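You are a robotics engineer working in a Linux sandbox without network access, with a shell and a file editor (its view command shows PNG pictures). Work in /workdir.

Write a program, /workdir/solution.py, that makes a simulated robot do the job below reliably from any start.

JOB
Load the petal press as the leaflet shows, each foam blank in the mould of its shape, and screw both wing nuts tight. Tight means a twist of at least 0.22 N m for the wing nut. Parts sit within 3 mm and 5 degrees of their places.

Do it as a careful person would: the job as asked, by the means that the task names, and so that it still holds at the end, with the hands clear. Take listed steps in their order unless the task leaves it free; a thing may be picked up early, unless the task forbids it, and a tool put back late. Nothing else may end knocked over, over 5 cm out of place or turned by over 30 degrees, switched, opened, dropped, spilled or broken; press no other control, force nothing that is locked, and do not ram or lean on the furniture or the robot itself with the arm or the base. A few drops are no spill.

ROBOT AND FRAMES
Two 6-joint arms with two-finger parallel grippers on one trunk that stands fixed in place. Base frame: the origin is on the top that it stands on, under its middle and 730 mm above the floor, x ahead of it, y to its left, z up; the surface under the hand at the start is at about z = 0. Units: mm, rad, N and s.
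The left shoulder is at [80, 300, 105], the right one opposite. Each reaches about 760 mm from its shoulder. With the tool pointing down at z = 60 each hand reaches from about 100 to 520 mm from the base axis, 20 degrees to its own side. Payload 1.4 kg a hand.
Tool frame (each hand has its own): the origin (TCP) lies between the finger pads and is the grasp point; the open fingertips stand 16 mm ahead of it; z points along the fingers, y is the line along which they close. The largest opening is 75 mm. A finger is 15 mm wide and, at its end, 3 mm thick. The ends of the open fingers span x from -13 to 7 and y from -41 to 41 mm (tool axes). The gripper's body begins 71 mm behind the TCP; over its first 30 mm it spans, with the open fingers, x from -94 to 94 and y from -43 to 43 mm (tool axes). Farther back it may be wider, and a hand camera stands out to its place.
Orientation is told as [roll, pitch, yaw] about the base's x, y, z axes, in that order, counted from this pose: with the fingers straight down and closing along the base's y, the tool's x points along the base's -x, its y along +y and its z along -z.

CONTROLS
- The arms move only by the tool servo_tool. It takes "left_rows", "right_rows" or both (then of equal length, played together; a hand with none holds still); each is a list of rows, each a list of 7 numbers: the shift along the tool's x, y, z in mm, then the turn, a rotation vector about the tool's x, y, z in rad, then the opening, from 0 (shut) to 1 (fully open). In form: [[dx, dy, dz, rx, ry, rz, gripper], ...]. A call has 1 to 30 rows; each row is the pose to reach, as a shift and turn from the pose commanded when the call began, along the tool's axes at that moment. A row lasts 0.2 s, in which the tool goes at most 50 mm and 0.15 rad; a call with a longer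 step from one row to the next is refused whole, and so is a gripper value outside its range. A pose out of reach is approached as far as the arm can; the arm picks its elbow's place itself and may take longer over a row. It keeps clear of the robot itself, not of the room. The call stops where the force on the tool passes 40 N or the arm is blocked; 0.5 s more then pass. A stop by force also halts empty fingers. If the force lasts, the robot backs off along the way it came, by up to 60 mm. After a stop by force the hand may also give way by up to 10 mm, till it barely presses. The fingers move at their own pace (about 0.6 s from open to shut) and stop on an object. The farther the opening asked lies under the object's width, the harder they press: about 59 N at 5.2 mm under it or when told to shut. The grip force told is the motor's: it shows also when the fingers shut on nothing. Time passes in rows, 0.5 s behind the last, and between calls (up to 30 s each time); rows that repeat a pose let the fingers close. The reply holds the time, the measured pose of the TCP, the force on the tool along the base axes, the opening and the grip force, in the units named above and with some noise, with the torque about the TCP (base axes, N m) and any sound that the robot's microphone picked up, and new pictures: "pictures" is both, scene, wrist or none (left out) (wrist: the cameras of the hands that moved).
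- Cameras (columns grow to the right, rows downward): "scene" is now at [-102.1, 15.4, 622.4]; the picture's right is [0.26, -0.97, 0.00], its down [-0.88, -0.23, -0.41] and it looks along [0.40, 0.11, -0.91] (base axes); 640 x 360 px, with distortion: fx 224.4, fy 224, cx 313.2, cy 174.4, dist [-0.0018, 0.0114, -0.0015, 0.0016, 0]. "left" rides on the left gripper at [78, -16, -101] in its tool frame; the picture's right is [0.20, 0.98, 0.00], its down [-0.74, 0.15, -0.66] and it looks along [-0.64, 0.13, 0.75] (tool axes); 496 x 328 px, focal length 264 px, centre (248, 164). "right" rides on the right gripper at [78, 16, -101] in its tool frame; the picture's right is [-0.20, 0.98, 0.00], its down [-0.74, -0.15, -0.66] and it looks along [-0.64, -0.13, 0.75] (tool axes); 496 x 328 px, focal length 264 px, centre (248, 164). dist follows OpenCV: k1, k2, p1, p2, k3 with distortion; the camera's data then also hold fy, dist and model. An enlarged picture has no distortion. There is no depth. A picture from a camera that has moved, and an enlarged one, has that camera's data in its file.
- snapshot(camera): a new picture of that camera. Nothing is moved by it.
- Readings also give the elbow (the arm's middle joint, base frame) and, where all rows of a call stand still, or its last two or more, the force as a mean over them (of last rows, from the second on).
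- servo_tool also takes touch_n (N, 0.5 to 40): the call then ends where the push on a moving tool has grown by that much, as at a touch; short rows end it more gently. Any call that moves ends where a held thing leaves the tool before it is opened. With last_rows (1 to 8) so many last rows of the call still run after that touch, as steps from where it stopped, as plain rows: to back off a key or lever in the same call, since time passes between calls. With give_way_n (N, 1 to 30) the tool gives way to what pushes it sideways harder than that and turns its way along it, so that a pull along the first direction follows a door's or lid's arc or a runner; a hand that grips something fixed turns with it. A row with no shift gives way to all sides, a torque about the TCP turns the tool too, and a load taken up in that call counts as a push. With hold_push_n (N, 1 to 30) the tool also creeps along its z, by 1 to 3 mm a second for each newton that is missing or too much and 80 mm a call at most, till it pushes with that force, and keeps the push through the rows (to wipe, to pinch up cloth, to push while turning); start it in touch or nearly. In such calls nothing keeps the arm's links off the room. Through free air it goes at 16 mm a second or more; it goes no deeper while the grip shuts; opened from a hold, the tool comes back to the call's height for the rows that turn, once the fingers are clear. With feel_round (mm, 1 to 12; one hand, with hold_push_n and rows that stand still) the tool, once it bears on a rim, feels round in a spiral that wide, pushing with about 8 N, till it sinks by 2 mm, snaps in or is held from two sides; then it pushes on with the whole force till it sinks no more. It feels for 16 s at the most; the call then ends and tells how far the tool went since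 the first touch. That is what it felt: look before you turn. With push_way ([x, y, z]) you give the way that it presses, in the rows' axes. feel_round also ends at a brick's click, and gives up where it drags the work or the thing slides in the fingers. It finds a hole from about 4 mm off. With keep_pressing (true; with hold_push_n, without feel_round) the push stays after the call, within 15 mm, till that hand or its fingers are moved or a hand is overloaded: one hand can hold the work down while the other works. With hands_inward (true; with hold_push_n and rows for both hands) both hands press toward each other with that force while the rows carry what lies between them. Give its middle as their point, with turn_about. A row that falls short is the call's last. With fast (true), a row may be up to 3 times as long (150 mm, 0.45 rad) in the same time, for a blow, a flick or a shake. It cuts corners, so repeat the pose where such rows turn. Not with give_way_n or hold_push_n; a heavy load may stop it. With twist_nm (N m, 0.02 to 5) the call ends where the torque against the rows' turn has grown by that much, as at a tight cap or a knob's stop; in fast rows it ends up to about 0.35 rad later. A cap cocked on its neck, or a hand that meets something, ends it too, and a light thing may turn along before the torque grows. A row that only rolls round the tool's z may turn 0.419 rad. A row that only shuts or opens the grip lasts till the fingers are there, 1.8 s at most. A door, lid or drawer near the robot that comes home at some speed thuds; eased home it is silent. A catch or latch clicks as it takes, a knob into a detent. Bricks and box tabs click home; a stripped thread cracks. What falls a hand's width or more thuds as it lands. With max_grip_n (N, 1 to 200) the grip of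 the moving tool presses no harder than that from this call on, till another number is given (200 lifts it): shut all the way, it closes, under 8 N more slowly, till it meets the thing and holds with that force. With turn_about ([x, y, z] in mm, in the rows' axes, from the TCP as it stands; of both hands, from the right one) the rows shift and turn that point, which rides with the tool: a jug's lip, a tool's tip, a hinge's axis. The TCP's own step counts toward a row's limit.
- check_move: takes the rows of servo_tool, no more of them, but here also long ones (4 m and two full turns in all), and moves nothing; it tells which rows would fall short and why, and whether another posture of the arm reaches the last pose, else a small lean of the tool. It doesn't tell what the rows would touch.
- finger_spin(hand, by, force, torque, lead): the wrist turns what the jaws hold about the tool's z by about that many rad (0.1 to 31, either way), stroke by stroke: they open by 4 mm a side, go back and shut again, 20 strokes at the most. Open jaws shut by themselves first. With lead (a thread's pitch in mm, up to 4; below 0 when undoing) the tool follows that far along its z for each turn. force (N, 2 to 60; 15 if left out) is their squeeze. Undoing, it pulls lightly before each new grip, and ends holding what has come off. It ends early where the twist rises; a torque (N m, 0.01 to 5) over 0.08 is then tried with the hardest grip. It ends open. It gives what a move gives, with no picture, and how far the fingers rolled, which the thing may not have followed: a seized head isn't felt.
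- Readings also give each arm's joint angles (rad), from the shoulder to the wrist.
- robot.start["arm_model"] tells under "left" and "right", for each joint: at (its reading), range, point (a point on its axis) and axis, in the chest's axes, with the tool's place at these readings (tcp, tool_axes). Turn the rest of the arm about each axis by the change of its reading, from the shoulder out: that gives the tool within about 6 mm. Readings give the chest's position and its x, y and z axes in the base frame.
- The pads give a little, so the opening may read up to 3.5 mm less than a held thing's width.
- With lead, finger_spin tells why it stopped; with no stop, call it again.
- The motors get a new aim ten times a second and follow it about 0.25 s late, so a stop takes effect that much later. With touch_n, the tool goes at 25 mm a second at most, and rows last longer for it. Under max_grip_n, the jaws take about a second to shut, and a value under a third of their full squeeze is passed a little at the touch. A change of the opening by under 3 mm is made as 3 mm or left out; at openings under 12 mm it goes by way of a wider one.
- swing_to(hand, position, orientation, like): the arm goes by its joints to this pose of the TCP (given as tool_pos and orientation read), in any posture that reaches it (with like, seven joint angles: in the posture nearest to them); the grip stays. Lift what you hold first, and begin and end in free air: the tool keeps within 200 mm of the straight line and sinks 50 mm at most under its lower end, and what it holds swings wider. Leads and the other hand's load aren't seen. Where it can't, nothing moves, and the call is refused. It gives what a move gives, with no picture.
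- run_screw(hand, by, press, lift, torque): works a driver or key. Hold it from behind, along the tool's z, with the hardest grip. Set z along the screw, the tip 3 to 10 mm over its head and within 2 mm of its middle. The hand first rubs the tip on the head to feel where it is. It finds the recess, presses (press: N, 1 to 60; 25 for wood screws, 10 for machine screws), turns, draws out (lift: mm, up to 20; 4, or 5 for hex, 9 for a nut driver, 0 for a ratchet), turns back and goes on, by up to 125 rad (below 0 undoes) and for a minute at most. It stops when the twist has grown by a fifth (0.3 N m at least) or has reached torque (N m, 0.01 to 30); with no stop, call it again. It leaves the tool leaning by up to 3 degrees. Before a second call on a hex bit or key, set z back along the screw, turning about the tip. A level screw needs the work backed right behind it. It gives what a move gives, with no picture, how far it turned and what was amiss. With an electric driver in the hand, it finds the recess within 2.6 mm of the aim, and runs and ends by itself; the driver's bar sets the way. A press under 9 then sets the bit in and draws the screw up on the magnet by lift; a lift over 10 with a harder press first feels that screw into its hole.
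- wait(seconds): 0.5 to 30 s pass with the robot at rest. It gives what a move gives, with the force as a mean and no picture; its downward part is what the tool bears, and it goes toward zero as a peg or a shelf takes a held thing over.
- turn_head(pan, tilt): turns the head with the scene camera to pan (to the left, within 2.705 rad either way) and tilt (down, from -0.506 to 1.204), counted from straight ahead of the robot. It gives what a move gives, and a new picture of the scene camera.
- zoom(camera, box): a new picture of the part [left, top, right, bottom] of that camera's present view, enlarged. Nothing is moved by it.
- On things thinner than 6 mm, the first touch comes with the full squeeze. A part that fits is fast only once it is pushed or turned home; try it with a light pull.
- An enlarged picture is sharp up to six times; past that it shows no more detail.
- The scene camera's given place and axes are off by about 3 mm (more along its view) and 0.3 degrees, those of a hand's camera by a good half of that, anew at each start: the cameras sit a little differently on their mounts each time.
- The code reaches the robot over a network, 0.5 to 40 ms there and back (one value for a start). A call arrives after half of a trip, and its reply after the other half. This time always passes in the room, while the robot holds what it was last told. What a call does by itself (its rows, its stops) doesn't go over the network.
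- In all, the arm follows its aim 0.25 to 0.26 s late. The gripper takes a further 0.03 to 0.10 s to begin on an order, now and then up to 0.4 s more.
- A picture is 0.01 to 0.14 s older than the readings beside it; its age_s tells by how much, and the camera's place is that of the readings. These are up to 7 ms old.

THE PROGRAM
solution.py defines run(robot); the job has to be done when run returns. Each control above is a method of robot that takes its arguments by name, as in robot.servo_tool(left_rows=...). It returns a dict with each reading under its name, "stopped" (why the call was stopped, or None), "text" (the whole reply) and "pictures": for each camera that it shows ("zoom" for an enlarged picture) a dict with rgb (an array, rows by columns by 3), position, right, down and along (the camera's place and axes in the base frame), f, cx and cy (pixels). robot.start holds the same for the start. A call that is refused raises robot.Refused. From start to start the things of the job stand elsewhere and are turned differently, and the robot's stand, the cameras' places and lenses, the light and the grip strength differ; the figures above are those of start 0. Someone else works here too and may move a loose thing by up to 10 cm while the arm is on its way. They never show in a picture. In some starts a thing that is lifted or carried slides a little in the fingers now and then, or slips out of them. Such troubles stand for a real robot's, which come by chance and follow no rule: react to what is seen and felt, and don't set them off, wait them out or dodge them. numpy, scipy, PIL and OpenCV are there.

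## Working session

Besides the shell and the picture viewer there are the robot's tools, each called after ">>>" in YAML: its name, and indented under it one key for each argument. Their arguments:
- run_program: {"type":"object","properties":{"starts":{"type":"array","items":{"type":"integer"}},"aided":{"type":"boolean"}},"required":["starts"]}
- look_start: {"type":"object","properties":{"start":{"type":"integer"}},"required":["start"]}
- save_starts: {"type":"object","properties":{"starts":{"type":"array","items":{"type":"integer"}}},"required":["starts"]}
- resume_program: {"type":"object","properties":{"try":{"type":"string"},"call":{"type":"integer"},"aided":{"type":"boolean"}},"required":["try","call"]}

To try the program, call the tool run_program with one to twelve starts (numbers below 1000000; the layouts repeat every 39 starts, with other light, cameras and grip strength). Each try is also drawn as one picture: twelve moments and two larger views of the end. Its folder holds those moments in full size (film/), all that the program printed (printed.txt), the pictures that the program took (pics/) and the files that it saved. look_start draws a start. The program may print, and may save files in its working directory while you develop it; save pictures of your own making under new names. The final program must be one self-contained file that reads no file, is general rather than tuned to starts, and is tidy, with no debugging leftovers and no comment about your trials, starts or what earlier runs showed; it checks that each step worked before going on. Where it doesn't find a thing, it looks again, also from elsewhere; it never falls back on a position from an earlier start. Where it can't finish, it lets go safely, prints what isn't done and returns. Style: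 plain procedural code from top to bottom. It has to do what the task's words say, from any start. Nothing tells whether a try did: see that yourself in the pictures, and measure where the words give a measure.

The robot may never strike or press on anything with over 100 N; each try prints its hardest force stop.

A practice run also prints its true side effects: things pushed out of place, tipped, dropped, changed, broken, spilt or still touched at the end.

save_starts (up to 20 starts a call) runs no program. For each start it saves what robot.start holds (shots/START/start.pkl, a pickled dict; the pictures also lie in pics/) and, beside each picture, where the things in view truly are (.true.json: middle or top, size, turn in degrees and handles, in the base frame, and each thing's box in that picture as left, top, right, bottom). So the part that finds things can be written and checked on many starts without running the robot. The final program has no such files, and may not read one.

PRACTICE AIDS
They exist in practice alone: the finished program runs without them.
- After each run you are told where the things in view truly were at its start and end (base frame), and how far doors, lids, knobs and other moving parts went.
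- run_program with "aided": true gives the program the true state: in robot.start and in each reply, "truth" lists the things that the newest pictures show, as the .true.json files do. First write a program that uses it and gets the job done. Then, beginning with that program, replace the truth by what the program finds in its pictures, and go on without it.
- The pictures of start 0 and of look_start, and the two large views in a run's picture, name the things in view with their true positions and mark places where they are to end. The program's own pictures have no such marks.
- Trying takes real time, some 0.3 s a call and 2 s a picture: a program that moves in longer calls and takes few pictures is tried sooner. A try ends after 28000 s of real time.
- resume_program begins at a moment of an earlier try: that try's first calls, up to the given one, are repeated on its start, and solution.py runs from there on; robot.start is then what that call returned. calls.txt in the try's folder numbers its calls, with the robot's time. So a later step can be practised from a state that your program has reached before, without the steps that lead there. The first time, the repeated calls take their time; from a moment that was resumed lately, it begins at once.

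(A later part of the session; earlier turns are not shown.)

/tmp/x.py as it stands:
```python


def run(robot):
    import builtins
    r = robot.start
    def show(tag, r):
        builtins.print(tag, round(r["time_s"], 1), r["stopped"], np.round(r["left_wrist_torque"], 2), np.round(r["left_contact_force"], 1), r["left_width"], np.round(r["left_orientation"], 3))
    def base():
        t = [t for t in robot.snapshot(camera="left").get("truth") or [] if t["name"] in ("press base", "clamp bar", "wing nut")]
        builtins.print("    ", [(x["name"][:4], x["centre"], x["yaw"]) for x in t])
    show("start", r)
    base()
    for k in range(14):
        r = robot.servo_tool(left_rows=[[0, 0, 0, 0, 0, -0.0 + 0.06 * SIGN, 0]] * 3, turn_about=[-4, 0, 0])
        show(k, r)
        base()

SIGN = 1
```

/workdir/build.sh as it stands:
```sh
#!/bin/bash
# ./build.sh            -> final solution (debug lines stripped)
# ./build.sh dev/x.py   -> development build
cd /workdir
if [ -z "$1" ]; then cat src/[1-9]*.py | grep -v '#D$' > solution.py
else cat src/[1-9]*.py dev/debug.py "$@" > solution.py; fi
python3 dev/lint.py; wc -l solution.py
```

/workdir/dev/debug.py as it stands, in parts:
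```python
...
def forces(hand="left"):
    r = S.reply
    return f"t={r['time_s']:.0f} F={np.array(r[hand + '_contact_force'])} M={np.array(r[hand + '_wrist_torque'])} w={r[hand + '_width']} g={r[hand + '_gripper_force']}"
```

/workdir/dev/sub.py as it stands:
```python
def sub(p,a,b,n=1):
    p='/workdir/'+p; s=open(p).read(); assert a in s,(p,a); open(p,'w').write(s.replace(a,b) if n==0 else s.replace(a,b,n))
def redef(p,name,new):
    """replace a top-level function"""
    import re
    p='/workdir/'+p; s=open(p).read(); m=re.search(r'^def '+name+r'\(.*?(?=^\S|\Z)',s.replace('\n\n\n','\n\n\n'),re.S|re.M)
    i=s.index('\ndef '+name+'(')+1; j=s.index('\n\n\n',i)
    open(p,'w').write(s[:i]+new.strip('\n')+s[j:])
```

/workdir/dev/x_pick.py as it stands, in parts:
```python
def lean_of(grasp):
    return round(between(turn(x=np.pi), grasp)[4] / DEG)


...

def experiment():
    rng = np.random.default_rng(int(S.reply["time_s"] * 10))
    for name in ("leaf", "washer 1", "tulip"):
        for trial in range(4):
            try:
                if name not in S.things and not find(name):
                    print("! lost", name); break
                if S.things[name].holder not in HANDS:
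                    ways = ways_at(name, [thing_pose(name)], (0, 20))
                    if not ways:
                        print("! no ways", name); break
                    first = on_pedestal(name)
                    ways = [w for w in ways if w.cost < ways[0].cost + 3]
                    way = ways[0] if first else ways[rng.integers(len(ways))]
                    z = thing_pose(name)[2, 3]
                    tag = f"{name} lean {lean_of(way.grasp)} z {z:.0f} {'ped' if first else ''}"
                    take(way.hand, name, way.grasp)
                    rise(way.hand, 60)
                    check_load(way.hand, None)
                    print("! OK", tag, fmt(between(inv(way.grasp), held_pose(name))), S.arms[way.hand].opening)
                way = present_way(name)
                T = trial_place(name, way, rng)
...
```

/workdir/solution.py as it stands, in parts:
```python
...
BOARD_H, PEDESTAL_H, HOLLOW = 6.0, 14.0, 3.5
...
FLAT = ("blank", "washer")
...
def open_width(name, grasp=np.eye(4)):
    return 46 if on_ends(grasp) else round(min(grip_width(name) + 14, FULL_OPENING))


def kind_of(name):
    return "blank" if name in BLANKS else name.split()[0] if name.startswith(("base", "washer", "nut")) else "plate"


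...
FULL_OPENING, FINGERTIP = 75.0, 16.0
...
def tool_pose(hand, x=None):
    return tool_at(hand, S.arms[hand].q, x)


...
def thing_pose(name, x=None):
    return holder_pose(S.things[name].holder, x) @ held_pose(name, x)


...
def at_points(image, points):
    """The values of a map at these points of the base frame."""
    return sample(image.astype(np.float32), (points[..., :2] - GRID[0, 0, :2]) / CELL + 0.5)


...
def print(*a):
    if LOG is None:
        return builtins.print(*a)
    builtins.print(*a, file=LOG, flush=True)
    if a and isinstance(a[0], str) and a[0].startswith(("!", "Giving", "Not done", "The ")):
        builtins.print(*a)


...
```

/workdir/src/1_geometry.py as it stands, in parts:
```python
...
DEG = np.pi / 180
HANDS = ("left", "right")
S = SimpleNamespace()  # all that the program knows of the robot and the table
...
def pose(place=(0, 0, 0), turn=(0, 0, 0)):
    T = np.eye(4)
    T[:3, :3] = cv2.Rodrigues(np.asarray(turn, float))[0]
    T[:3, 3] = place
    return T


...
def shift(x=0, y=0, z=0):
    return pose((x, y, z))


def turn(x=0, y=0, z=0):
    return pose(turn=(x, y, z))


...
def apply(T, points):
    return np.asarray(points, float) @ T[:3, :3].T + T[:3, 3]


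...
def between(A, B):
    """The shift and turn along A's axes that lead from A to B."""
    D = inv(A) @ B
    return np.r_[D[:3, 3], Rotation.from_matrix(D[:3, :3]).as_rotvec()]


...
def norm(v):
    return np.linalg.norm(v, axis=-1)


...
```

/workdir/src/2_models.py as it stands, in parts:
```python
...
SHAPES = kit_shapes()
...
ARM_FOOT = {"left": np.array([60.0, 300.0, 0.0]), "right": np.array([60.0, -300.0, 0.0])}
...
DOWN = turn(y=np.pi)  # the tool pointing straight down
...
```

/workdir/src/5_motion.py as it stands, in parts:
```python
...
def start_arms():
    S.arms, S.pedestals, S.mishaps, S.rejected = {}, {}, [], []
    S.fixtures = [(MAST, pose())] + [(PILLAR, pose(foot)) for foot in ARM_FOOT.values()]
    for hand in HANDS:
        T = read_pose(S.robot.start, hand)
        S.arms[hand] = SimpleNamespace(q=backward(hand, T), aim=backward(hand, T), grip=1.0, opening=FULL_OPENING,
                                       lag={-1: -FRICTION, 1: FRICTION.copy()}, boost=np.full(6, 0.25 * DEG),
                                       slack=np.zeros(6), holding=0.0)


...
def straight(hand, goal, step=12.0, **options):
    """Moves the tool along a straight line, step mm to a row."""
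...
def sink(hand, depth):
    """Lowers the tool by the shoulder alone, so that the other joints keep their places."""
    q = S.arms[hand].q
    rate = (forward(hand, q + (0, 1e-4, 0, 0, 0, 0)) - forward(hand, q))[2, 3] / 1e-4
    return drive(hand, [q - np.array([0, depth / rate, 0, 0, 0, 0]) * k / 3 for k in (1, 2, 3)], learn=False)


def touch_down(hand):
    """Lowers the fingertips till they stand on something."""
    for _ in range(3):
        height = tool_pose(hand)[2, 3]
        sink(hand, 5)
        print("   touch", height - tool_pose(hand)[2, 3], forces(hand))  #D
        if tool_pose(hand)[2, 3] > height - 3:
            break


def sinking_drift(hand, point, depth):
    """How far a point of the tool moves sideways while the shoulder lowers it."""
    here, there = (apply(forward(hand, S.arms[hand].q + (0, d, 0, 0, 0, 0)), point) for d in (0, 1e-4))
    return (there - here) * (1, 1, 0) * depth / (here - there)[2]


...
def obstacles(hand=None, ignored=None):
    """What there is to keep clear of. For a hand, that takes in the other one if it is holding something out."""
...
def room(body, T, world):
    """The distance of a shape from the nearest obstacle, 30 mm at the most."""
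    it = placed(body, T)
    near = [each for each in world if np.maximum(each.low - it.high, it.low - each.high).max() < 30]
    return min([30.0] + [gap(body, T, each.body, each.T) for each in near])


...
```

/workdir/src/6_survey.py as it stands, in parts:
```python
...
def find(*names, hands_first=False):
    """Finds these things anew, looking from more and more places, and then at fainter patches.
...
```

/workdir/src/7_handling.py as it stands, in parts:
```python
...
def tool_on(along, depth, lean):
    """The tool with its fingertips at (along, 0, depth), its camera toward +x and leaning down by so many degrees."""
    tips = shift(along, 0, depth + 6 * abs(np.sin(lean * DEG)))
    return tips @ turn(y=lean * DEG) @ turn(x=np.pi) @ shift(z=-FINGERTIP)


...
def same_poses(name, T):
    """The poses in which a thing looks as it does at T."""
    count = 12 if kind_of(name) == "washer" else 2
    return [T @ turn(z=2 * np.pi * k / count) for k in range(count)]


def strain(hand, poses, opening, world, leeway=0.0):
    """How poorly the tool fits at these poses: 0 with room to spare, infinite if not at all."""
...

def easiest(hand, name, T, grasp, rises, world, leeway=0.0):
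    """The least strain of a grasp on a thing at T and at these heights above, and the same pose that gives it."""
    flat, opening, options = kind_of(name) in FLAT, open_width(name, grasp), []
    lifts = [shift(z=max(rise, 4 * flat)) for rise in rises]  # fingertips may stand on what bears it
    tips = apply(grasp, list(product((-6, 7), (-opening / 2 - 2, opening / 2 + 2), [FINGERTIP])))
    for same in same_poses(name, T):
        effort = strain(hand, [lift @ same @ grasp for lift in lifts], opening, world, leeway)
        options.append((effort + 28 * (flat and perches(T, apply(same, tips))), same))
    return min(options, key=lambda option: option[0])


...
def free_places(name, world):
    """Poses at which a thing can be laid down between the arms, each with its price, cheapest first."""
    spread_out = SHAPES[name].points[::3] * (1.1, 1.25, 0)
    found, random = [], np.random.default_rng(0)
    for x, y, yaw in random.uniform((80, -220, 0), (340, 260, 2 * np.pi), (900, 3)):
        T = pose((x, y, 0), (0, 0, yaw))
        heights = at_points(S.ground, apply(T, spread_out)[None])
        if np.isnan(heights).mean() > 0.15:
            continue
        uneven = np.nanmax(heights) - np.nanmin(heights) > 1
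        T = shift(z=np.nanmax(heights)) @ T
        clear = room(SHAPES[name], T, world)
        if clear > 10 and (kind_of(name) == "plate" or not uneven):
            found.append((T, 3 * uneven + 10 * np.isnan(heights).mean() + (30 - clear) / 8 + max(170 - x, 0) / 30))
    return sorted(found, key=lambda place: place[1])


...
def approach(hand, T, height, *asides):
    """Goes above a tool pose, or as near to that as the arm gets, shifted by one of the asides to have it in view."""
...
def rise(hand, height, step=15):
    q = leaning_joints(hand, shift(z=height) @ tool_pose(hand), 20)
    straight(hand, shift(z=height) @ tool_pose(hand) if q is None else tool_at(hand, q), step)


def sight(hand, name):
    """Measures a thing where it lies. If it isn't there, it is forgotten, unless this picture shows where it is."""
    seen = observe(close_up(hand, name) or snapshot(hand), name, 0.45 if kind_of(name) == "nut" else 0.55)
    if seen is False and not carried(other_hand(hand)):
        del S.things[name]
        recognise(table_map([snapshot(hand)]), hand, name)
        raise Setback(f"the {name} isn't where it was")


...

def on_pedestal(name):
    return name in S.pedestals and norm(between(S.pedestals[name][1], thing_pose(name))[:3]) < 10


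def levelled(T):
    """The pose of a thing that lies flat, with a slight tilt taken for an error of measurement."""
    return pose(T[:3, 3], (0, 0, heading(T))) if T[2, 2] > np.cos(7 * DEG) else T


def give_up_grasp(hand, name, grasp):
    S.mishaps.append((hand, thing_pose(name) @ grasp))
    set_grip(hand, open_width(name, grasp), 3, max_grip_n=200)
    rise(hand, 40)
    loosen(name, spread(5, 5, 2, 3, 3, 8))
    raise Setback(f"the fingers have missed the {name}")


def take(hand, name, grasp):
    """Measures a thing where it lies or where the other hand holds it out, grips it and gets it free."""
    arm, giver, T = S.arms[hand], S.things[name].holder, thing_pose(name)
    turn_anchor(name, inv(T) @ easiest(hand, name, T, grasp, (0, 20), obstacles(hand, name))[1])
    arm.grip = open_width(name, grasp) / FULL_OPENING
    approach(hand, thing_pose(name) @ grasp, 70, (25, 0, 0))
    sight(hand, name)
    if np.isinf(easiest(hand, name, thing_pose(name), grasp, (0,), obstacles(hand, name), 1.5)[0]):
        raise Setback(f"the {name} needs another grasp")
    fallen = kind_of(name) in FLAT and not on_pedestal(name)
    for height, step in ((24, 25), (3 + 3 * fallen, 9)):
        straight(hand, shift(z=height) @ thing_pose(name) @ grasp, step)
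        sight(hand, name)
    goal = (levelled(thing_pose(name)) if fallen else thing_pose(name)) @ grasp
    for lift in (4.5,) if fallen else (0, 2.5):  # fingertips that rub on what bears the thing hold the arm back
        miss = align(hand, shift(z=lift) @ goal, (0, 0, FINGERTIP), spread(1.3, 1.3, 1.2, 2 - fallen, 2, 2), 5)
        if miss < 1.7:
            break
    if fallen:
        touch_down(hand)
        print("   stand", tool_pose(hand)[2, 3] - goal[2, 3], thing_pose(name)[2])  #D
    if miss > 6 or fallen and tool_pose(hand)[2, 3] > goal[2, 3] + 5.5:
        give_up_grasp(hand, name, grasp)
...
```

>>> run_program:
  starts: [172,173,174,175,176,177]
  aided: true

```text
start 172: the program ran to its end; ended at 781 s after 623 calls; force stops 1, the hardest at 40 N; side effects: none; picture: runs/067_start172/film.png
truly, at the start (base frame, mm): press base middle [309.0, 229.0, 59.0], turned -10.0 degrees; petal mould middle [354.0, 636.0, 12.0], turned 78.0 degrees; leaf blank middle [363.0, 404.0, 16.0], turned -92.0 degrees; mould cover middle [492.0, -132.0, 12.0], turned 93.0 degrees; petal mould middle [539.0, 573.0, 11.0], turned 63.0 degrees; lily blank middle [468.0, 400.0, 16.0], turned -92.0 degrees; mould cover middle [375.0, -157.0, 12.0], turned -90.0 degrees; petal mould middle [203.0, 522.0, 12.0], turned 17.0 degrees; tulip blank middle [258.0, 408.0, 16.0], turned -92.0 degrees; mould cover middle [226.0, -164.0, 12.0], turned 10.0 degrees; clamp bar middle [440.0, 5.0, 13.0], turned 0.0 degrees; washer middle [315.0, 35.0, 15.0], turned 90.0 degrees; washer middle [315.0, -27.0, 15.0], turned 90.0 degrees; wing nut middle [116.0, -45.0, 9.0], turned 104.0 degrees; wing nut middle [161.0, 14.0, 9.0], turned 143.0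 degrees; parts board middle [375.0, -95.0, 7.0], turned -90.0 degrees
truly, at the end (base frame, mm): press base middle [309.0, 229.0, 59.0], turned -10.0 degrees; petal mould middle [354.0, 635.0, 12.0], turned 78.0 degrees; leaf blank middle [270.0, 111.0, 2.0], turned 140.0 degrees; mould cover middle [492.0, -132.0, 12.0], turned 93.0 degrees; petal mould middle [539.0, 572.0, 11.0], turned 63.0 degrees; lily blank middle [468.0, 399.0, 16.0], turned -92.0 degrees; mould cover middle [375.0, -157.0, 12.0], turned -90.0 degrees; petal mould middle [202.0, 521.0, 12.0], turned 17.0 degrees; tulip blank middle [315.0, 463.0, 8.0], turned 142.0 degrees; mould cover middle [226.0, -164.0, 12.0], turned 10.0 degrees; clamp bar middle [440.0, 5.0, 13.0], turned 0.0 degrees; washer middle [161.0, 126.0, 1.0], turned 83.0 degrees; washer middle [315.0, -27.0, 15.0], turned 90.0 degrees; wing nut middle [116.0, -45.0, 9.0], turned 104.0 degrees; wing nut middle [161.0, 14.0, 9.0], turned 143.0 degrees
! OK leaf lean 0 z 14 ped [-0.2   0.1   0.07  0.25  0.62 -0.51] 28.6
! OK leaf lean 8 z 10  [ 0.29  0.1  -0.51  0.06  1.03 -0.78] 29.9
! FAIL leaf lean -19 z 9  the fingers have missed the leaf
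! OK leaf lean 8 z 1  [ 0.32 -0.02 -1.75  0.12  3.48  0.08] 28.4
! OK washer 1 lean 0 z 14 ped [ 0.77 -0.05 -0.2   0.11 -0.34  0.02] 23.3
! FAIL washer 1 lean -19 z 7  the washer 1 isn't where it was
! OK washer 1 lean 22 z 7  [-1.63 -0.01 -4.13  0.14  1.94 -0.01] 21.6
! OK washer 1 lean -8 z 7  [ 0.02  0.08 -2.51  0.47  0.19 -0.04] 21.4
! OK tulip lean 0 z 14 ped [-0.4  -0.13  1.18 -0.18  0.42  0.22] 37.1
! FAIL tulip lean -22 z 10  the fingers have missed the tulip
! OK tulip lean -8 z 5  [-0.57 -0.27 -1.21 -0.74  0.9   0.77] 35.9
! slip tulip [314.72 469.55  48.64]
! FAIL tulip lean -12 z 9  the tulip has slipped out of the fingers

start 173: the program ran to its end; ended at 490 s after 416 calls; force stops 0; side effects: none; picture: runs/067_start173/film.png
truly, at the start (base frame, mm): press base middle [404.0, 150.0, 59.0], turned 139.0 degrees; petal mould middle [367.0, 551.0, 12.0], turned 102.0 degrees; leaf blank middle [345.0, 341.0, 16.0], turned -96.0 degrees; mould cover middle [505.0, -279.0, 12.0], turned -104.0 degrees; petal mould middle [481.0, 571.0, 12.0], turned -89.0 degrees; lily blank middle [449.0, 330.0, 16.0], turned -96.0 degrees; mould cover middle [375.0, -207.0, 12.0], turned -90.0 degrees; petal mould middle [180.0, 495.0, 11.0], turned 168.0 degrees; tulip blank middle [241.0, 352.0, 16.0], turned -96.0 degrees; mould cover middle [240.0, -210.0, 12.0], turned 24.0 degrees; clamp bar middle [440.0, -45.0, 13.0], turned 0.0 degrees; washer middle [315.0, -15.0, 15.0], turned 90.0 degrees; washer middle [315.0, -77.0, 15.0], turned 90.0 degrees; wing nut middle [219.0, 29.0, 9.0], turned 91.0 degrees; wing nut middle [170.0, -82.0, 9.0], turned -138.0 degrees; parts board middle [356.0, 440.0, 7.0], turned -96.0 degrees
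truly, at the end (base frame, mm): press base middle [404.0, 150.0, 59.0], turned 139.0 degrees; petal mould middle [367.0, 551.0, 12.0], turned 102.0 degrees; leaf blank middle [188.0, 200.0, 2.0], turned 8.0 degrees; mould cover middle [505.0, -279.0, 12.0], turned -104.0 degrees; petal mould middle [481.0, 571.0, 12.0], turned -89.0 degrees; lily blank middle [449.0, 330.0, 16.0], turned -96.0 degrees; mould cover middle [375.0, -207.0, 12.0], turned -90.0 degrees; petal mould middle [180.0, 496.0, 11.0], turned 168.0 degrees; tulip blank middle [220.0, 127.0, 2.0], turned -96.0 degrees; mould cover middle [240.0, -210.0, 12.0], turned 24.0 degrees; clamp bar middle [440.0, -45.0, 13.0], turned 0.0 degrees; washer middle [317.0, 57.0, 1.0], turned -176.0 degrees; washer middle [315.0, -77.0, 15.0], turned 90.0 degrees; wing nut middle [219.0, 29.0, 9.0], turned 91.0 degrees; wing nut middle [170.0, -82.0, 9.0], turned -138.0 degrees
! OK leaf lean 0 z 14 ped [-0.06 -0.07  1.5   0.    0.9  -0.51] 27.9
! OK leaf lean -12 z 8  [ 0.08 -0.11 -0.83 -0.    0.58 -0.4 ] 29.1
! OK leaf lean -8 z 10  [-0.6   0.14 -1.66  0.38  0.81 -0.3 ] 27.3
! FAIL leaf lean 22 z 8  the fingers have missed the leaf
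! OK washer 1 lean 0 z 14 ped [ 0.38  0.19 -0.18  0.27 -0.04 -0.  ] 23.2
! FAIL washer 1 lean -16 z 8  the washer 1 isn't where it was
! FAIL washer 1 lean -22 z 8  the fingers have missed the washer 1
! FAIL washer 1 lean 16 z 2  the washer 1 isn't where it was
! OK tulip lean 0 z 14 ped [-0.09 -0.09  0.76 -0.09  0.78 -0.01] 35.0
! OK tulip lean -28 z 6  [ 0.84  0.28 -2.96  0.43 -0.25 -0.76] 35.0
! OK tulip lean -16 z 7  [-2.38  0.22 -1.29  0.1  -0.53  0.8 ] 35.8
! slip tulip [222.03 116.43  47.55]
! FAIL tulip lean -19 z 7  the tulip has slipped out of the fingers

start 174: the program ran to its end; ended at 518 s after 416 calls; force stops 0; side effects: none; picture: runs/067_start174/film.png
truly, at the start (base frame, mm): press base middle [305.0, 205.0, 59.0], turned 73.0 degrees; petal mould middle [360.0, 580.0, 12.0], turned -92.0 degrees; leaf blank middle [355.0, 418.0, 16.0], turned -92.0 degrees; mould cover middle [527.0, -151.0, 12.0], turned -29.0 degrees; petal mould middle [532.0, 623.0, 11.0], turned -106.0 degrees; lily blank middle [460.0, 414.0, 16.0], turned -92.0 degrees; mould cover middle [375.0, -157.0, 12.0], turned -90.0 degrees; petal mould middle [62.0, 510.0, 6.0], turned -120.0 degrees; tulip blank middle [250.0, 422.0, 16.0], turned -92.0 degrees; mould cover middle [195.0, -104.0, 11.0], turned -177.0 degrees; clamp bar middle [456.0, 96.0, 11.0], turned -67.0 degrees; washer middle [315.0, 35.0, 15.0], turned 90.0 degrees; washer middle [315.0, -27.0, 15.0], turned 90.0 degrees; wing nut middle [258.0, -224.0, 15.0], turned -168.0 degrees; wing nut middle [307.0, -167.0, 15.0], turned 170.0 degrees; parts board middle [358.0, 518.0, 7.0], turned -92.0 degrees
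truly, at the end (base frame, mm): press base middle [305.0, 205.0, 59.0], turned 73.0 degrees; petal mould middle [360.0, 580.0, 12.0], turned -92.0 degrees; leaf blank middle [156.0, 56.0, 2.0], turned 152.0 degrees; mould cover middle [527.0, -151.0, 12.0], turned -29.0 degrees; lily blank middle [460.0, 414.0, 16.0], turned -92.0 degrees; mould cover middle [375.0, -157.0, 12.0], turned -90.0 degrees; petal mould middle [62.0, 510.0, 6.0], turned -120.0 degrees; tulip blank middle [227.0, 272.0, 2.0], turned 84.0 degrees; mould cover middle [195.0, -104.0, 11.0], turned -177.0 degrees; clamp bar middle [456.0, 96.0, 11.0], turned -67.0 degrees; washer middle [200.0, 195.0, 1.0], turned -143.0 degrees; washer middle [315.0, -27.0, 15.0], turned 90.0 degrees; wing nut middle [258.0, -224.0, 15.0], turned -168.0 degrees; wing nut middle [307.0, -167.0, 15.0], turned 170.0 degrees; parts board middle [358.0, 518.0, 7.0], turned -92.0 degrees; parts board middle [375.0, -95.0, 7.0], turned -90.0 degrees
! OK leaf lean 0 z 14 ped [-0.32 -0.    0.06  0.08  0.72 -0.48] 28.3
! slip leaf [160.14 170.91  40.61]
! FAIL leaf lean -19 z 9  the leaf has slipped out of the fingers
! slip leaf [173.65 183.74  38.25]
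! FAIL leaf lean -22 z 8  the leaf has slipped out of the fingers
! OK leaf lean -16 z 8  [ 1.17  0.08 -1.81  0.05  0.37 -0.25] 29.0
! OK washer 1 lean 0 z 14 ped [ 0.36 -0.05  0.49 -0.38  0.54  0.  ] 23.1
! FAIL washer 1 lean 22 z 9  the fingers have missed the washer 1
! FAIL washer 1 lean -16 z 1  the fingers have missed the washer 1
! OK washer 1 lean -12 z 2  [-1.05 -0.08 -2.75 -0.42 -0.05  0.05] 21.7
! OK tulip lean 0 z 14 ped [-0.21 -0.07  0.7   0.14  0.36 -0.29] 36.8
! FAIL tulip lean 16 z 7  the fingers have missed the tulip
! OK tulip lean 8 z 1  [ 0.69 -0.13 -2.72 -0.02  2.2  -1.38] 36.8
! FAIL tulip lean -28 z 7  the fingers have missed the tulip

start 175: the program ran to its end; ended at 730 s after 571 calls; force stops 0; side effects: none; picture: runs/067_start175/film.png
truly, at the start (base frame, mm): press base middle [315.0, 206.0, 59.0], turned 5.0 degrees; petal mould middle [364.0, 554.0, 12.0], turned -97.0 degrees; leaf blank middle [345.0, 393.0, 16.0], turned -97.0 degrees; mould cover middle [510.0, -133.0, 12.0], turned 65.0 degrees; petal mould middle [469.0, 621.0, 12.0], turned -88.0 degrees; lily blank middle [450.0, 381.0, 16.0], turned -97.0 degrees; mould cover middle [392.0, -154.0, 12.0], turned 83.0 degrees; petal mould middle [229.0, 528.0, 12.0], turned 156.0 degrees; mould cover middle [234.0, -222.0, 12.0], turned 57.0 degrees; clamp bar middle [477.0, 76.0, 12.0], turned 92.0 degrees; washer middle [315.0, 35.0, 15.0], turned 90.0 degrees; washer middle [315.0, -27.0, 15.0], turned 90.0 degrees; wing nut middle [161.0, -5.0, 9.0], turned -144.0 degrees; wing nut middle [254.0, 57.0, 15.0], turned -46.0 degrees; parts board middle [357.0, 492.0, 7.0], turned -97.0 degrees; parts board middle [375.0, -95.0, 7.0],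 turned -90.0 degrees
truly, at the end (base frame, mm): press base middle [315.0, 206.0, 59.0], turned 5.0 degrees; petal mould middle [364.0, 554.0, 12.0], turned -97.0 degrees; leaf blank middle [369.0, 102.0, 2.0], turned -144.0 degrees; mould cover middle [510.0, -133.0, 12.0], turned 65.0 degrees; petal mould middle [469.0, 621.0, 12.0], turned -88.0 degrees; lily blank middle [450.0, 381.0, 16.0], turned -97.0 degrees; mould cover middle [392.0, -154.0, 12.0], turned 83.0 degrees; petal mould middle [229.0, 528.0, 12.0], turned 156.0 degrees; tulip blank middle [200.0, 295.0, 2.0], turned 58.0 degrees; mould cover middle [234.0, -222.0, 12.0], turned 57.0 degrees; clamp bar middle [477.0, 76.0, 12.0], turned 92.0 degrees; washer middle [224.0, 104.0, 1.0], turned 84.0 degrees; washer middle [315.0, -27.0, 15.0], turned 90.0 degrees; wing nut middle [161.0, -5.0, 9.0], turned -144.0 degrees; wing nut middle [254.0, 57.0, 15.0], turned -46.0 degrees
! OK leaf lean 0 z 14 ped [-0.51  0.03  0.02  0.09  1.25 -0.45] 28.6
! slip leaf [355.31 108.91  41.94]
! FAIL leaf lean -16 z 8  the leaf has slipped out of the fingers
! OK leaf lean -12 z 9  [-0.12  0.02 -2.54  0.3   0.18 -0.29] 29.8
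! slip leaf [384.73 113.4   22.8 ]
! FAIL placing the leaf has slipped out of the fingers
! OK leaf lean 8 z 9  [-1.17  0.05 -1.93  0.26  1.24 -0.57] 29.8
! OK washer 1 lean 0 z 14 ped [-0.43 -0.07  2.52  0.1   1.52 -0.01] 23.2
! slip washer 1 [179.95  82.49  41.59]
! FAIL washer 1 lean 16 z 7  the washer 1 has slipped out of the fingers
! OK washer 1 lean -8 z 7  [ 0.22  0.03 -2.79  0.04  0.04 -0.02] 21.7
! OK washer 1 lean -16 z 10  [-0.39  0.01 -3.    0.18 -0.34 -0.01] 21.7
! OK tulip lean 0 z 14 ped [-0.46 -0.05 -0.32  0.04  0.13 -0.06] 35.0
! OK tulip lean 0 z 6  [-0.14  0.21 -2.34  0.38 -0.35 -0.22] 35.8
! OK tulip lean 8 z 6  [ 0.4  -0.21 -1.3  -0.33  2.72 -0.28] 35.6
! OK tulip lean -8 z 8  [-0.35 -0.03 -2.76  0.53  0.02 -0.7 ] 37.0

start 176: the program ran to its end; ended at 498 s after 389 calls; force stops 1, the hardest at 40 N; side effects: none; picture: runs/067_start176/film.png
truly, at the start (base frame, mm): press base middle [365.0, 214.0, 59.0], turned -16.0 degrees; petal mould middle [298.0, 636.0, 12.0], turned 106.0 degrees; leaf blank middle [325.0, 385.0, 16.0], turned -90.0 degrees; mould cover middle [500.0, -114.0, 11.0], turned -40.0 degrees; petal mould middle [476.0, 535.0, 12.0], turned -35.0 degrees; lily blank middle [430.0, 385.0, 16.0], turned -90.0 degrees; mould cover middle [325.0, -157.0, 12.0], turned -90.0 degrees; petal mould middle [160.0, 613.0, 12.0], turned 70.0 degrees; tulip blank middle [220.0, 385.0, 16.0], turned -90.0 degrees; mould cover middle [202.0, -215.0, 12.0], turned -59.0 degrees; clamp bar middle [395.0, 18.0, 13.0], turned -6.0 degrees; washer middle [265.0, 35.0, 15.0], turned 90.0 degrees; washer middle [265.0, -27.0, 15.0], turned 90.0 degrees; wing nut middle [151.0, -37.0, 9.0], turned -108.0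 degrees; wing nut middle [155.0, -93.0, 9.0], turned -3.0 degrees; leaflet middle [593.0, 195.0, 133.0], turned -90.0 degrees
truly, at the end (base frame, mm): press base middle [365.0, 214.0, 59.0], turned -16.0 degrees; leaf blank middle [413.0, 82.0, 2.0], turned 170.0 degrees; mould cover middle [500.0, -114.0, 11.0], turned -40.0 degrees; petal mould middle [476.0, 535.0, 12.0], turned -35.0 degrees; mould cover middle [325.0, -157.0, 12.0], turned -90.0 degrees; tulip blank middle [171.0, 119.0, 2.0], turned 75.0 degrees; mould cover middle [202.0, -215.0, 12.0], turned -59.0 degrees; clamp bar middle [368.0, 4.0, 13.0], turned -6.0 degrees; washer middle [265.0, 35.0, 15.0], turned 90.0 degrees; washer middle [193.0, 192.0, 1.0], turned 100.0 degrees; wing nut middle [151.0, -37.0, 9.0], turned -108.0 degrees; wing nut middle [155.0, -93.0, 9.0], turned -3.0 degrees; parts board middle [325.0, -95.0, 7.0], turned -90.0 degrees; parts board middle [325.0, 485.0, 7.0], turned -90.0 degrees; leaflet middle [593.0, 195.0, 133.0], turned -90.0 degrees
! OK leaf lean 0 z 14 ped [ 0.06 -0.02  1.24  0.05  0.61 -0.45] 28.6
! slip leaf [381.89  91.95  39.37]
! FAIL leaf lean -28 z 9  the leaf has slipped out of the fingers
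! FAIL leaf lean 22 z 9  the fingers have missed the leaf
! FAIL leaf lean 8 z 1  the fingers have missed the leaf
! OK washer 1 lean 0 z 14 ped [-0.21 -0.16  1.44 -0.43  0.49 -0.03] 22.2
! FAIL washer 1 lean -28 z 8  the fingers have missed the washer 1
! OK washer 1 lean -8 z 2  [ 1.34 -0.05 -3.19  0.07  0.33  0.02] 21.6
! FAIL washer 1 lean -19 z 8  the fingers have missed the washer 1
! OK tulip lean 0 z 14 ped [ 0.47 -0.05  0.46  0.02  0.63 -0.21] 37.1
! OK tulip lean -8 z 6  [-0.98 -0.08 -2.8   0.01  0.44 -0.21] 36.6
! slip tulip [172.65 115.3   40.73]
! FAIL tulip lean 22 z 7  the tulip has slipped out of the fingers
! FAIL tulip lean -19 z 7  the fingers have missed the tulip

start 177: the program ran to its end; ended at 485 s after 397 calls; force stops 1, the hardest at 40 N; side effects: none; picture: runs/067_start177/film.png
truly, at the start (base frame, mm): press base middle [417.0, 199.0, 59.0], turned -158.0 degrees; petal mould middle [359.0, 605.0, 12.0], turned 93.0 degrees; leaf blank middle [358.0, 406.0, 16.0], turned -93.0 degrees; mould cover middle [530.0, -116.0, 12.0], turned -128.0 degrees; petal mould middle [518.0, 609.0, 12.0], turned -137.0 degrees; lily blank middle [463.0, 400.0, 16.0], turned -93.0 degrees; mould cover middle [383.0, -150.0, 12.0], turned -81.0 degrees; petal mould middle [208.0, 574.0, 12.0], turned 33.0 degrees; mould cover middle [278.0, -193.0, 12.0], turned 96.0 degrees; clamp bar middle [440.0, 5.0, 13.0], turned 0.0 degrees; washer middle [315.0, 35.0, 15.0], turned 90.0 degrees; washer middle [315.0, -27.0, 15.0], turned 90.0 degrees; wing nut middle [110.0, 19.0, 9.0], turned 49.0 degrees; wing nut middle [264.0, -16.0, 15.0], turned -6.0 degrees; parts board middle [375.0, -95.0, 7.0], turned -90.0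 degrees; parts board middle [364.0, 506.0, 7.0], turned -93.0 degrees
truly, at the end (base frame, mm): press base middle [417.0, 199.0, 59.0], turned -158.0 degrees; petal mould middle [359.0, 607.0, 12.0], turned 92.0 degrees; leaf blank middle [282.0, 151.0, 2.0], turned -87.0 degrees; mould cover middle [530.0, -116.0, 12.0], turned -128.0 degrees; petal mould middle [518.0, 610.0, 12.0], turned -138.0 degrees; lily blank middle [462.0, 401.0, 16.0], turned -94.0 degrees; mould cover middle [383.0, -150.0, 12.0], turned -81.0 degrees; petal mould middle [207.0, 577.0, 12.0], turned 32.0 degrees; tulip blank middle [223.0, 101.0, 2.0], turned 34.0 degrees; mould cover middle [278.0, -193.0, 12.0], turned 96.0 degrees; clamp bar middle [440.0, 5.0, 13.0], turned 0.0 degrees; washer middle [172.0, 208.0, 1.0], turned 36.0 degrees; washer middle [315.0, -27.0, 15.0], turned 90.0 degrees; wing nut middle [110.0, 19.0, 9.0], turned 49.0 degrees; wing nut middle [264.0, -16.0, 15.0], turned -6.0 degrees
! OK leaf lean 0 z 14 ped [ 0.18 -0.1   0.48 -0.15  1.12 -0.6 ] 29.2
! OK leaf lean 16 z 11  [ 0.29 -0.05 -0.98 -0.14  2.07 -0.13] 29.6
! FAIL leaf lean -22 z 10  the fingers have missed the leaf
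! FAIL leaf lean -16 z 2  the fingers have missed the leaf
! OK washer 1 lean 0 z 14 ped [-0.93 -0.06  1.33  0.46  0.27  0.  ] 23.2
! OK washer 1 lean -8 z 10  [ 1.34 -0.14 -3.67 -0.35  1.23  0.05] 21.6
! FAIL washer 1 lean -28 z 8  the washer 1 isn't where it was
! FAIL washer 1 lean 22 z 13  the washer 1 isn't where it was
! OK tulip lean 0 z 14 ped [-1.18 -0.12  2.13 -0.16  0.4   0.11] 35.2
! slip tulip [215.2  323.18  46.19]
! FAIL tulip lean 22 z 9  the tulip has slipped out of the fingers
! slip tulip [218.13 324.73  36.62]
! FAIL tulip lean -28 z 9  the tulip has slipped out of the fingers
! OK tulip lean 0 z 7  [-1.05 -0.15 -1.03  0.21  0.54 -1.49] 37.0
```

```bash
cd /workdir && for s in 173 177; do grep -nE "^!|fit#.*washer|align|touch|stand|gripped washer" runs/067_start$s/log.txt | awk '/OK washer 1 lean 0/{f=1} /tulip lean 0 z 14/{f=0} f' | cut -c1-140 | head -40; done; echo; for r in 060 065; do for d in runs/${r}_start*; do [ -f $d/log.txt ] && awk '/^STEP/{s=$2" "$3} /^   way /{if (s ~ /leaf|lily|tulip|washer/) print s, $0} /relay \[/{print s, "RELAY"}' $d/log.txt; done; done | awk '{print $1, ($0 ~ /RELAY/) ? "RELAY" : $(NF-2)}' | sort | uniq -c
```

```text
174:! OK washer 1 lean 0 z 14 ped [ 0.38  0.19 -0.18  0.27 -0.04 -0.  ] 23.2
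180:   fit#50 scene washer 1: q=0.87 n=75 chi=0.7 d=[ 3.17  0.16 -0.82 -0.1   0.45 -0.  ]
182:   fit#51 right washer 1: q=0.77 n=75 chi=2.8 d=[-3.55  2.31 -4.89  0.2  -0.07 -0.06]
183:   fit#52 right washer 1: q=0.54 n=74 chi=0.0 d=[-0.18 -0.28 -1.18 -0.09  0.03  0.02]
191:   fit#53 right washer 1: q=0.46 n=18 chi=0.0 d=[ 0.73  0.94 -2.8  -0.2  -0.13  0.01]
192:   fit#54 right washer 1: q=0.50 n=18 chi=0.0 d=[ 1.24  0.53 -1.54 -0.02 -0.12  0.  ]
193:   fit#55 right washer 1: q=0.44 n=18 chi=0.0 d=[-1.39 -0.6   1.55  0.14  0.   -0.  ]
194:   fit#56 right washer 1: q=0.47 n=19 chi=0.0 d=[-1.21  0.5  -1.68 -0.04 -0.22  0.  ]
195:   fit#57 right washer 1: q=0.44 n=18 chi=0.0 d=[ 0.77 -0.26  1.03  0.12  0.05 -0.  ]
196:   fit#58 right washer 1: q=0.45 n=18 chi=0.0 d=[ 1.87  0.27 -0.55  0.07 -0.04 -0.  ]
197:! FAIL washer 1 lean -16 z 8  the washer 1 isn't where it was
202:   fit#59 scene washer 1: q=0.87 n=75 chi=0.7 d=[ 3.18  0.2  -0.8  -0.12  0.45 -0.  ]
204:   fit#60 left washer 1: q=0.92 n=75 chi=3.5 d=[ 0.49 -5.09 -6.29 -0.52 -0.06  0.01]
205:   fit#61 left washer 1: q=0.85 n=75 chi=0.8 d=[-0.28  0.38  0.46  0.16 -0.03 -0.02]
206:   fit#62 left washer 1: q=0.77 n=75 chi=2.0 d=[-0.36  0.74  0.25  0.1  -0.04 -0.06]
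207:   align 0 [ 0.59 -0.49  0.68  0.    0.3  -0.09]
208:   touch 1.0781005470260254 t=314 F=[-2.5  1.8  4.1] M=[ 0.   -0.06  0.01] w=38.4 g=0.0
209:   stand 4.098400761942177 [0.   0.   1.   2.18]
211:   gripped washer 1: 0.0 of 24.0, 0.8 N
212:! FAIL washer 1 lean -22 z 8  the fingers have missed the washer 1
215:   fit#63 right washer 1: q=0.50 n=74 chi=0.0 d=[-4.27 -4.48  0.67  0.09  0.   -0.  ]
217:! FAIL washer 1 lean 16 z 2  the washer 1 isn't where it was
222:   fit#64 scene washer 1: q=0.88 n=75 chi=0.3 d=[ 1.98 -0.03 -0.9  -0.01  0.27 -0.  ]
228:   align 1 [-0.28 -0.21  0.2  -0.33  0.38 -0.29]
172:! OK washer 1 lean 0 z 14 ped [-0.93 -0.06  1.33  0.46  0.27  0.  ] 23.2
177:   fit#48 scene washer 1: q=0.94 n=75 chi=0.2 d=[0.55 0.53 0.91 0.14 0.07 0.  ]
179:   fit#49 left washer 1: q=0.83 n=75 chi=2.0 d=[-1.23 -3.79 -2.97 -0.36  0.23  0.  ]
180:   fit#50 left washer 1: q=0.84 n=74 chi=0.1 d=[0.13 0.   0.24 0.   0.07 0.  ]
181:   fit#51 left washer 1: q=0.70 n=74 chi=0.4 d=[-0.22 -0.3   0.34 -0.03  0.08 -0.  ]
182:   align 0 [-0.4  -0.28  0.32 -0.04  0.18 -0.07]
183:   touch 1.5306817922086111 t=282 F=[-4.7 -0.4  4.3] M=[ 0.06 -0.03 -0.03] w=38.0 g=0.1
184:   stand 3.2954442864544795 [-0.   -0.    1.    6.72]
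185:   gripped washer 1: 21.8 of 24.0, 11.0 N
186:   fit#52 left washer 1: q=0.77 n=58 chi=1.0 d=[ 1.38 -0.15 -0.42 -0.19  0.66  0.03]
188:! OK washer 1 lean -8 z 10  [ 1.34 -0.14 -3.67 -0.35  1.23  0.05] 21.6
193:   fit#53 scene washer 1: q=0.88 n=75 chi=0.4 d=[ 2.31  0.36 -0.95 -0.16  0.52  0.  ]
195:   fit#54 left washer 1: q=0.79 n=75 chi=3.3 d=[-2.34  1.53 -5.04  0.41 -0.16  0.02]
196:   fit#55 left washer 1: q=0.02 n=75 chi=0.0 d=[-0.   -0.08 -0.01 -0.01 -0.01 -0.  ]
209:   fit#56 left washer 1: q=0.68 n=76 chi=6.4 d=[-1.54 -0.27  3.71 -0.6   5.73 -0.02]
210:! FAIL washer 1 lean -28 z 8  the washer 1 isn't where it was
212:   fit#57 left washer 1: q=0.04 n=74 chi=0.0 d=[ 0.41  0.62 -0.03  0.   -0.01 -0.  ]
214:! FAIL washer 1 lean 22 z 13  the washer 1 isn't where it was
221:   fit#58 scene washer 1: q=0.91 n=75 chi=0.5 d=[ 2.3   0.96 -0.68 -0.31  0.41  0.  ]
232:   align 4 [-0.31 -0.05 -0.96 -0.58  0.33 -0.15]

      8 blue RELAY
     15 leaf -16.
      1 lily -12.
      3 lily -16.
      4 lily -22.
      3 lily -8.
     25 lily 0.
      3 lily 16.
      2 lily 22.
      1 lily 8.
      2 nut RELAY
      2 orange RELAY
      1 tulip -8.
     10 tulip 0.
      1 tulip 22.
      2 washer -12.
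     18 washer 0.
      1 washer 16.
      3 washer 8.
```

```bash
cd /workdir && python3 - <<'E'
import cv2, numpy as np, glob
fs=['runs/067_start173/fit051*','runs/067_start173/fit052*','runs/067_start173/fit063*','runs/067_start177/fit054*','runs/067_start177/fit055*','runs/067_start177/fit057*']
ims=[cv2.resize(cv2.imread(glob.glob(f)[0]),(520,400)) for f in fs]
cv2.imwrite('pics/a.png',np.vstack([np.hstack(ims[:3]),np.hstack(ims[3:])]))
E
for d in runs/065_start* runs/06[1-4]_start*; do [ -f $d/log.txt ] && grep -A1 "plan leaf" $d/log.txt | head -2 | tr '\n' ' ' | cut -c1-150; echo; done | sort | uniq | head -20
```

```text
   plan leaf: 4 ways from 5.9, direct 5.9, relay inf    way left [  4.41  -0.   -14.03  -0.   -16.    -0.  ] 
   plan leaf: 4 ways from 5.9, direct 6.0, relay inf    way left [  4.41  -0.   -14.03  -0.   -16.    -0.  ] 
   plan leaf: 4 ways from 5.9, direct 6.1, relay inf    way left [  4.41  -0.   -14.03  -0.   -16.    -0.  ] 
   plan leaf: 4 ways from 5.9, direct 7.6, relay inf    way left [  4.41  -0.   -14.03  -0.   -16.    -0.  ] 
   plan leaf: 4 ways from 5.9, direct 9.7, relay inf    way left [  4.41  -0.   -14.03  -0.   -16.    -0.  ] 
   plan leaf: 4 ways from 6.0, direct 6.0, relay inf    way left [  4.41  -0.   -14.03  -0.   -16.    -0.  ] 
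   plan leaf: 8 ways from 5.9, direct 5.9, relay inf    way left [  4.41  -0.   -14.03  -0.   -16.    -0.  ] 
   plan leaf: 8 ways from 6.0, direct 6.0, relay inf    way left [  4.41  -0.   -14.03  -0.   -16.    -0.  ] 
```

View /workdir/pics/a.png

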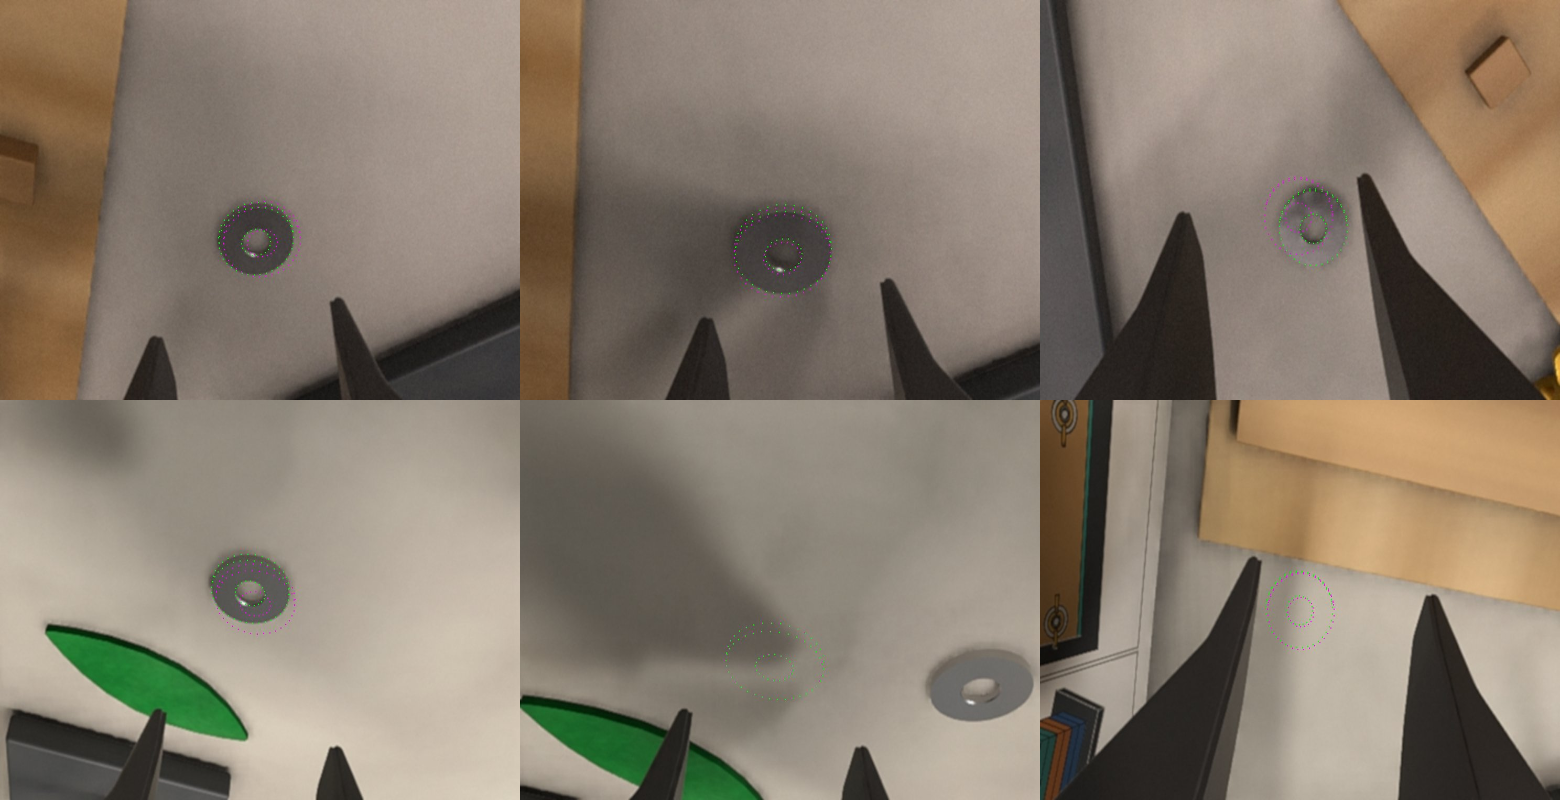

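```bash
cd /workdir && python3 - <<'E'
exec(open('dev/sub.py').read())
s=open('src/5_motion.py').read()
i=s.index('def touch_down'); j=s.index('def sinking_drift')
s=s[:i]+s[j:]
open('src/5_motion.py','w').write(s)
sub('src/5_motion.py','S.arms, S.pedestals, S.mishaps, S.rejected = {}, {}, [], []','S.arms, S.pedestals, S.mishaps, S.misses, S.rejected = {}, {}, [], [], []')
redef('src/7_handling.py','perches','''
def on_pedestal(name, T):
    return name in S.pedestals and norm((T - S.pedestals[name][1])[:3, 3]) < 10


def perches(T, tips):
    """Whether fingertips at these points would come down on a board beside a thing that has got to the bare table."""
    under, *beside = at_points(S.ground, np.vstack([T[:3, 3], tips])[None])[0]
    return any(height > under + BOARD_H / 2 for height in beside)


def hindrance(name, T, grasp):
    """What is against a grasp on a flat thing that has fallen to the table: leaning fingertips get too little of
    its edge, they may land on a board, and they may have missed it there before."""
    if kind_of(name) not in FLAT or on_pedestal(name, T) or T[2, 3] > PEDESTAL_H + 6:
        return 0
    reach, lean = open_width(name) / 2 + 2, np.arccos(np.clip(-grasp[2, 2], -1, 1)) / DEG
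    tips = apply(T @ grasp, list(product((-6, 7), (-reach, reach), [FINGERTIP])))
    return 2 * max(lean - 8, 0) + 28 * perches(T, tips) + 14 * sum(norm((T - miss)[:2, 3]) < 8 for miss in S.misses)
''')
redef('src/7_handling.py','easiest','''
def easiest(hand, name, T, grasp, rises, world, leeway=0.0):
    """The least strain of a grasp on a thing at T and at these heights above, and the same pose that gives it."""
    lifts = [shift(z=max(rise, 4 * (kind_of(name) in FLAT))) for rise in rises]  # fingertips may stand on the table
    options = [(strain(hand, [lift @ same @ grasp for lift in lifts], open_width(name, grasp), world, leeway)
                + hindrance(name, same, grasp), same) for same in same_poses(name, T)]
    return min(options, key=lambda option: option[0])
''')
sub('src/7_handling.py','''def on_pedestal(name):
    return name in S.pedestals and norm(between(S.pedestals[name][1], thing_pose(name))[:3]) < 10


''','')
sub('src/7_handling.py','''    found, random = [], np.random.default_rng(0)
    for x, y, yaw in random.uniform((80''','''    found, random = [(S.pedestals[name][1], 0)] if name in S.pedestals else [], np.random.default_rng(0)
    for x, y, yaw in random.uniform((80''')
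sub('src/7_handling.py','''name, 0.45 if kind_of(name) == "nut" else 0.55)''','''name, 0.45 if kind_of(name) in ("nut", "washer") else 0.55)''')
sub('src/7_handling.py','''    S.mishaps.append((hand, thing_pose(name) @ grasp))
''','''    S.mishaps.append((hand, thing_pose(name) @ grasp))
    S.misses.append(thing_pose(name))
''')
sub('src/7_handling.py','''not on_pedestal(name)
''','''not on_pedestal(name, thing_pose(name))
''')
sub('src/7_handling.py','''    goal = (levelled(thing_pose(name)) if fallen else thing_pose(name)) @ grasp
''','''    goal = thing_pose(name) @ grasp
    if fallen:  # the lower corners of leaning fingertips go to its middle
        goal = levelled(thing_pose(name)) @ shift(x=np.clip(15 * grasp[2, 0], -4, 4)) @ grasp
''')
sub('src/7_handling.py','''        touch_down(hand)
''','''        sink(hand, tool_pose(hand)[2, 3] - goal[2, 3] + 2)
''')
E
grep -n "def pose" -A8 src/1_geometry.py; python3 - <<'E'
import sys; sys.path.insert(0,'/workdir/dev')
E
./build.sh && python3 - <<'E'
import importlib.util,numpy as np
sp=importlib.util.spec_from_file_location('s','/workdir/solution.py'); m=importlib.util.module_from_spec(sp); sp.loader.exec_module(m)
for lean in (16,-16):
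    g=m.tool_on(0,-3,lean); print(lean,g[2,0], m.apply(g,[(6.5,0,16),(-5.3,0,16)]).round(1))
E
```

```text
37:def pose(place=(0, 0, 0), turn=(0, 0, 0)):
38-    T = np.eye(4)
39-    T[:3, :3] = cv2.Rodrigues(np.asarray(turn, float))[0]
40-    T[:3, 3] = place
41-    return T
42-
43-
44-def frame(place, *axes):
45-    T = pose(place)
2082 solution.py
16 -0.27563735581699916 [[ 6.2  0.  -3.1]
 [-5.1  0.   0.1]]
-16 0.27563735581699916 [[ 6.2  0.   0.4]
 [-5.1  0.  -2.8]]
```

```bash
cd /workdir && python3 - <<'E'
exec(open('dev/sub.py').read())
sub('dev/x_pick.py','''def experiment():''','''def drag_test(name, rng):
    T, world = thing_pose(name), obstacles(ignored=name)
    top = apply(T, (0, 0, 3))
    for k in range(200):
        way = rng.uniform(0, 2 * np.pi); step = 40 * np.array([np.cos(way), np.sin(way), 0])
        g = at_points(S.ground, np.vstack([apply(T, SHAPES[name].points * 1.1), apply(T, SHAPES[name].points * 1.1) + step])[None])
        if np.nanmax(g) - np.nanmin(g) > 1 or room(SHAPES[name], pose(step) @ T, world) < 10: continue
        hand, lean = HANDS[rng.integers(2)], rng.choice([0, 15, 30])
        tool = pose(top, (0, 0, np.arctan2(*(top - ARM_FOOT[hand])[1::-1]))) @ turn(y=-lean * DEG) @ DOWN @ shift(z=-FINGERTIP)
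        if strain(hand, [shift(z=20) @ tool, tool, pose(step) @ tool], 0, world, 1.5) < 6: break
    else:
        return
    S.arms[hand].grip = 0.0
    approach(hand, shift(z=20) @ tool, 15)
    sight(hand, name)
    before = thing_pose(name)
    tool = pose((before - T)[:3, 3] + (0, 0, 6 * np.sin(lean * DEG))) @ tool
    if name.startswith("washer"): tool = pose(step / 40 * 0) @ tool
    straight(hand, shift(z=10) @ tool, 7)
    straight(hand, shift(z=-4) @ tool, 4, learn=False)
    f0 = forces(hand); p0 = tool_pose(hand)[:3, 3]
    straight(hand, pose(step + (0, 0, -4)) @ tool, 7, learn=False)
    f1 = forces(hand); p1 = tool_pose(hand)[:3, 3]
    rise(hand, 35)
    if find(name):
        print("! DRAG", name, "lean", lean, "z", round(before[2, 3]), "tool", (p1 - p0).round(0), "thing", (thing_pose(name) - before)[:2, 3].round(0), f0.split(" M")[0][-22:], f1.split(" M")[0][-22:])


def experiment():''')
sub('dev/x_pick.py','''                if S.things[name].holder not in HANDS:
''','''                if S.things[name].holder not in HANDS:
                    tag = "drag"
                    if trial in (1, 3): drag_test(name, rng)
''')
sub('dev/x_pick.py','''                    first = on_pedestal(name)
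                    ways = [w for w in ways if w.cost < ways[0].cost + 3]
''','''                    first = on_pedestal(name, thing_pose(name))
                    ways = ways if first else [w for w in ways if 11 < abs(lean_of(w.grasp)) < 20 and w.cost < 30] or ways[:1]
''')
E
./build.sh dev/r0.py dev/x_pick.py
```

```text
2386 solution.py
```

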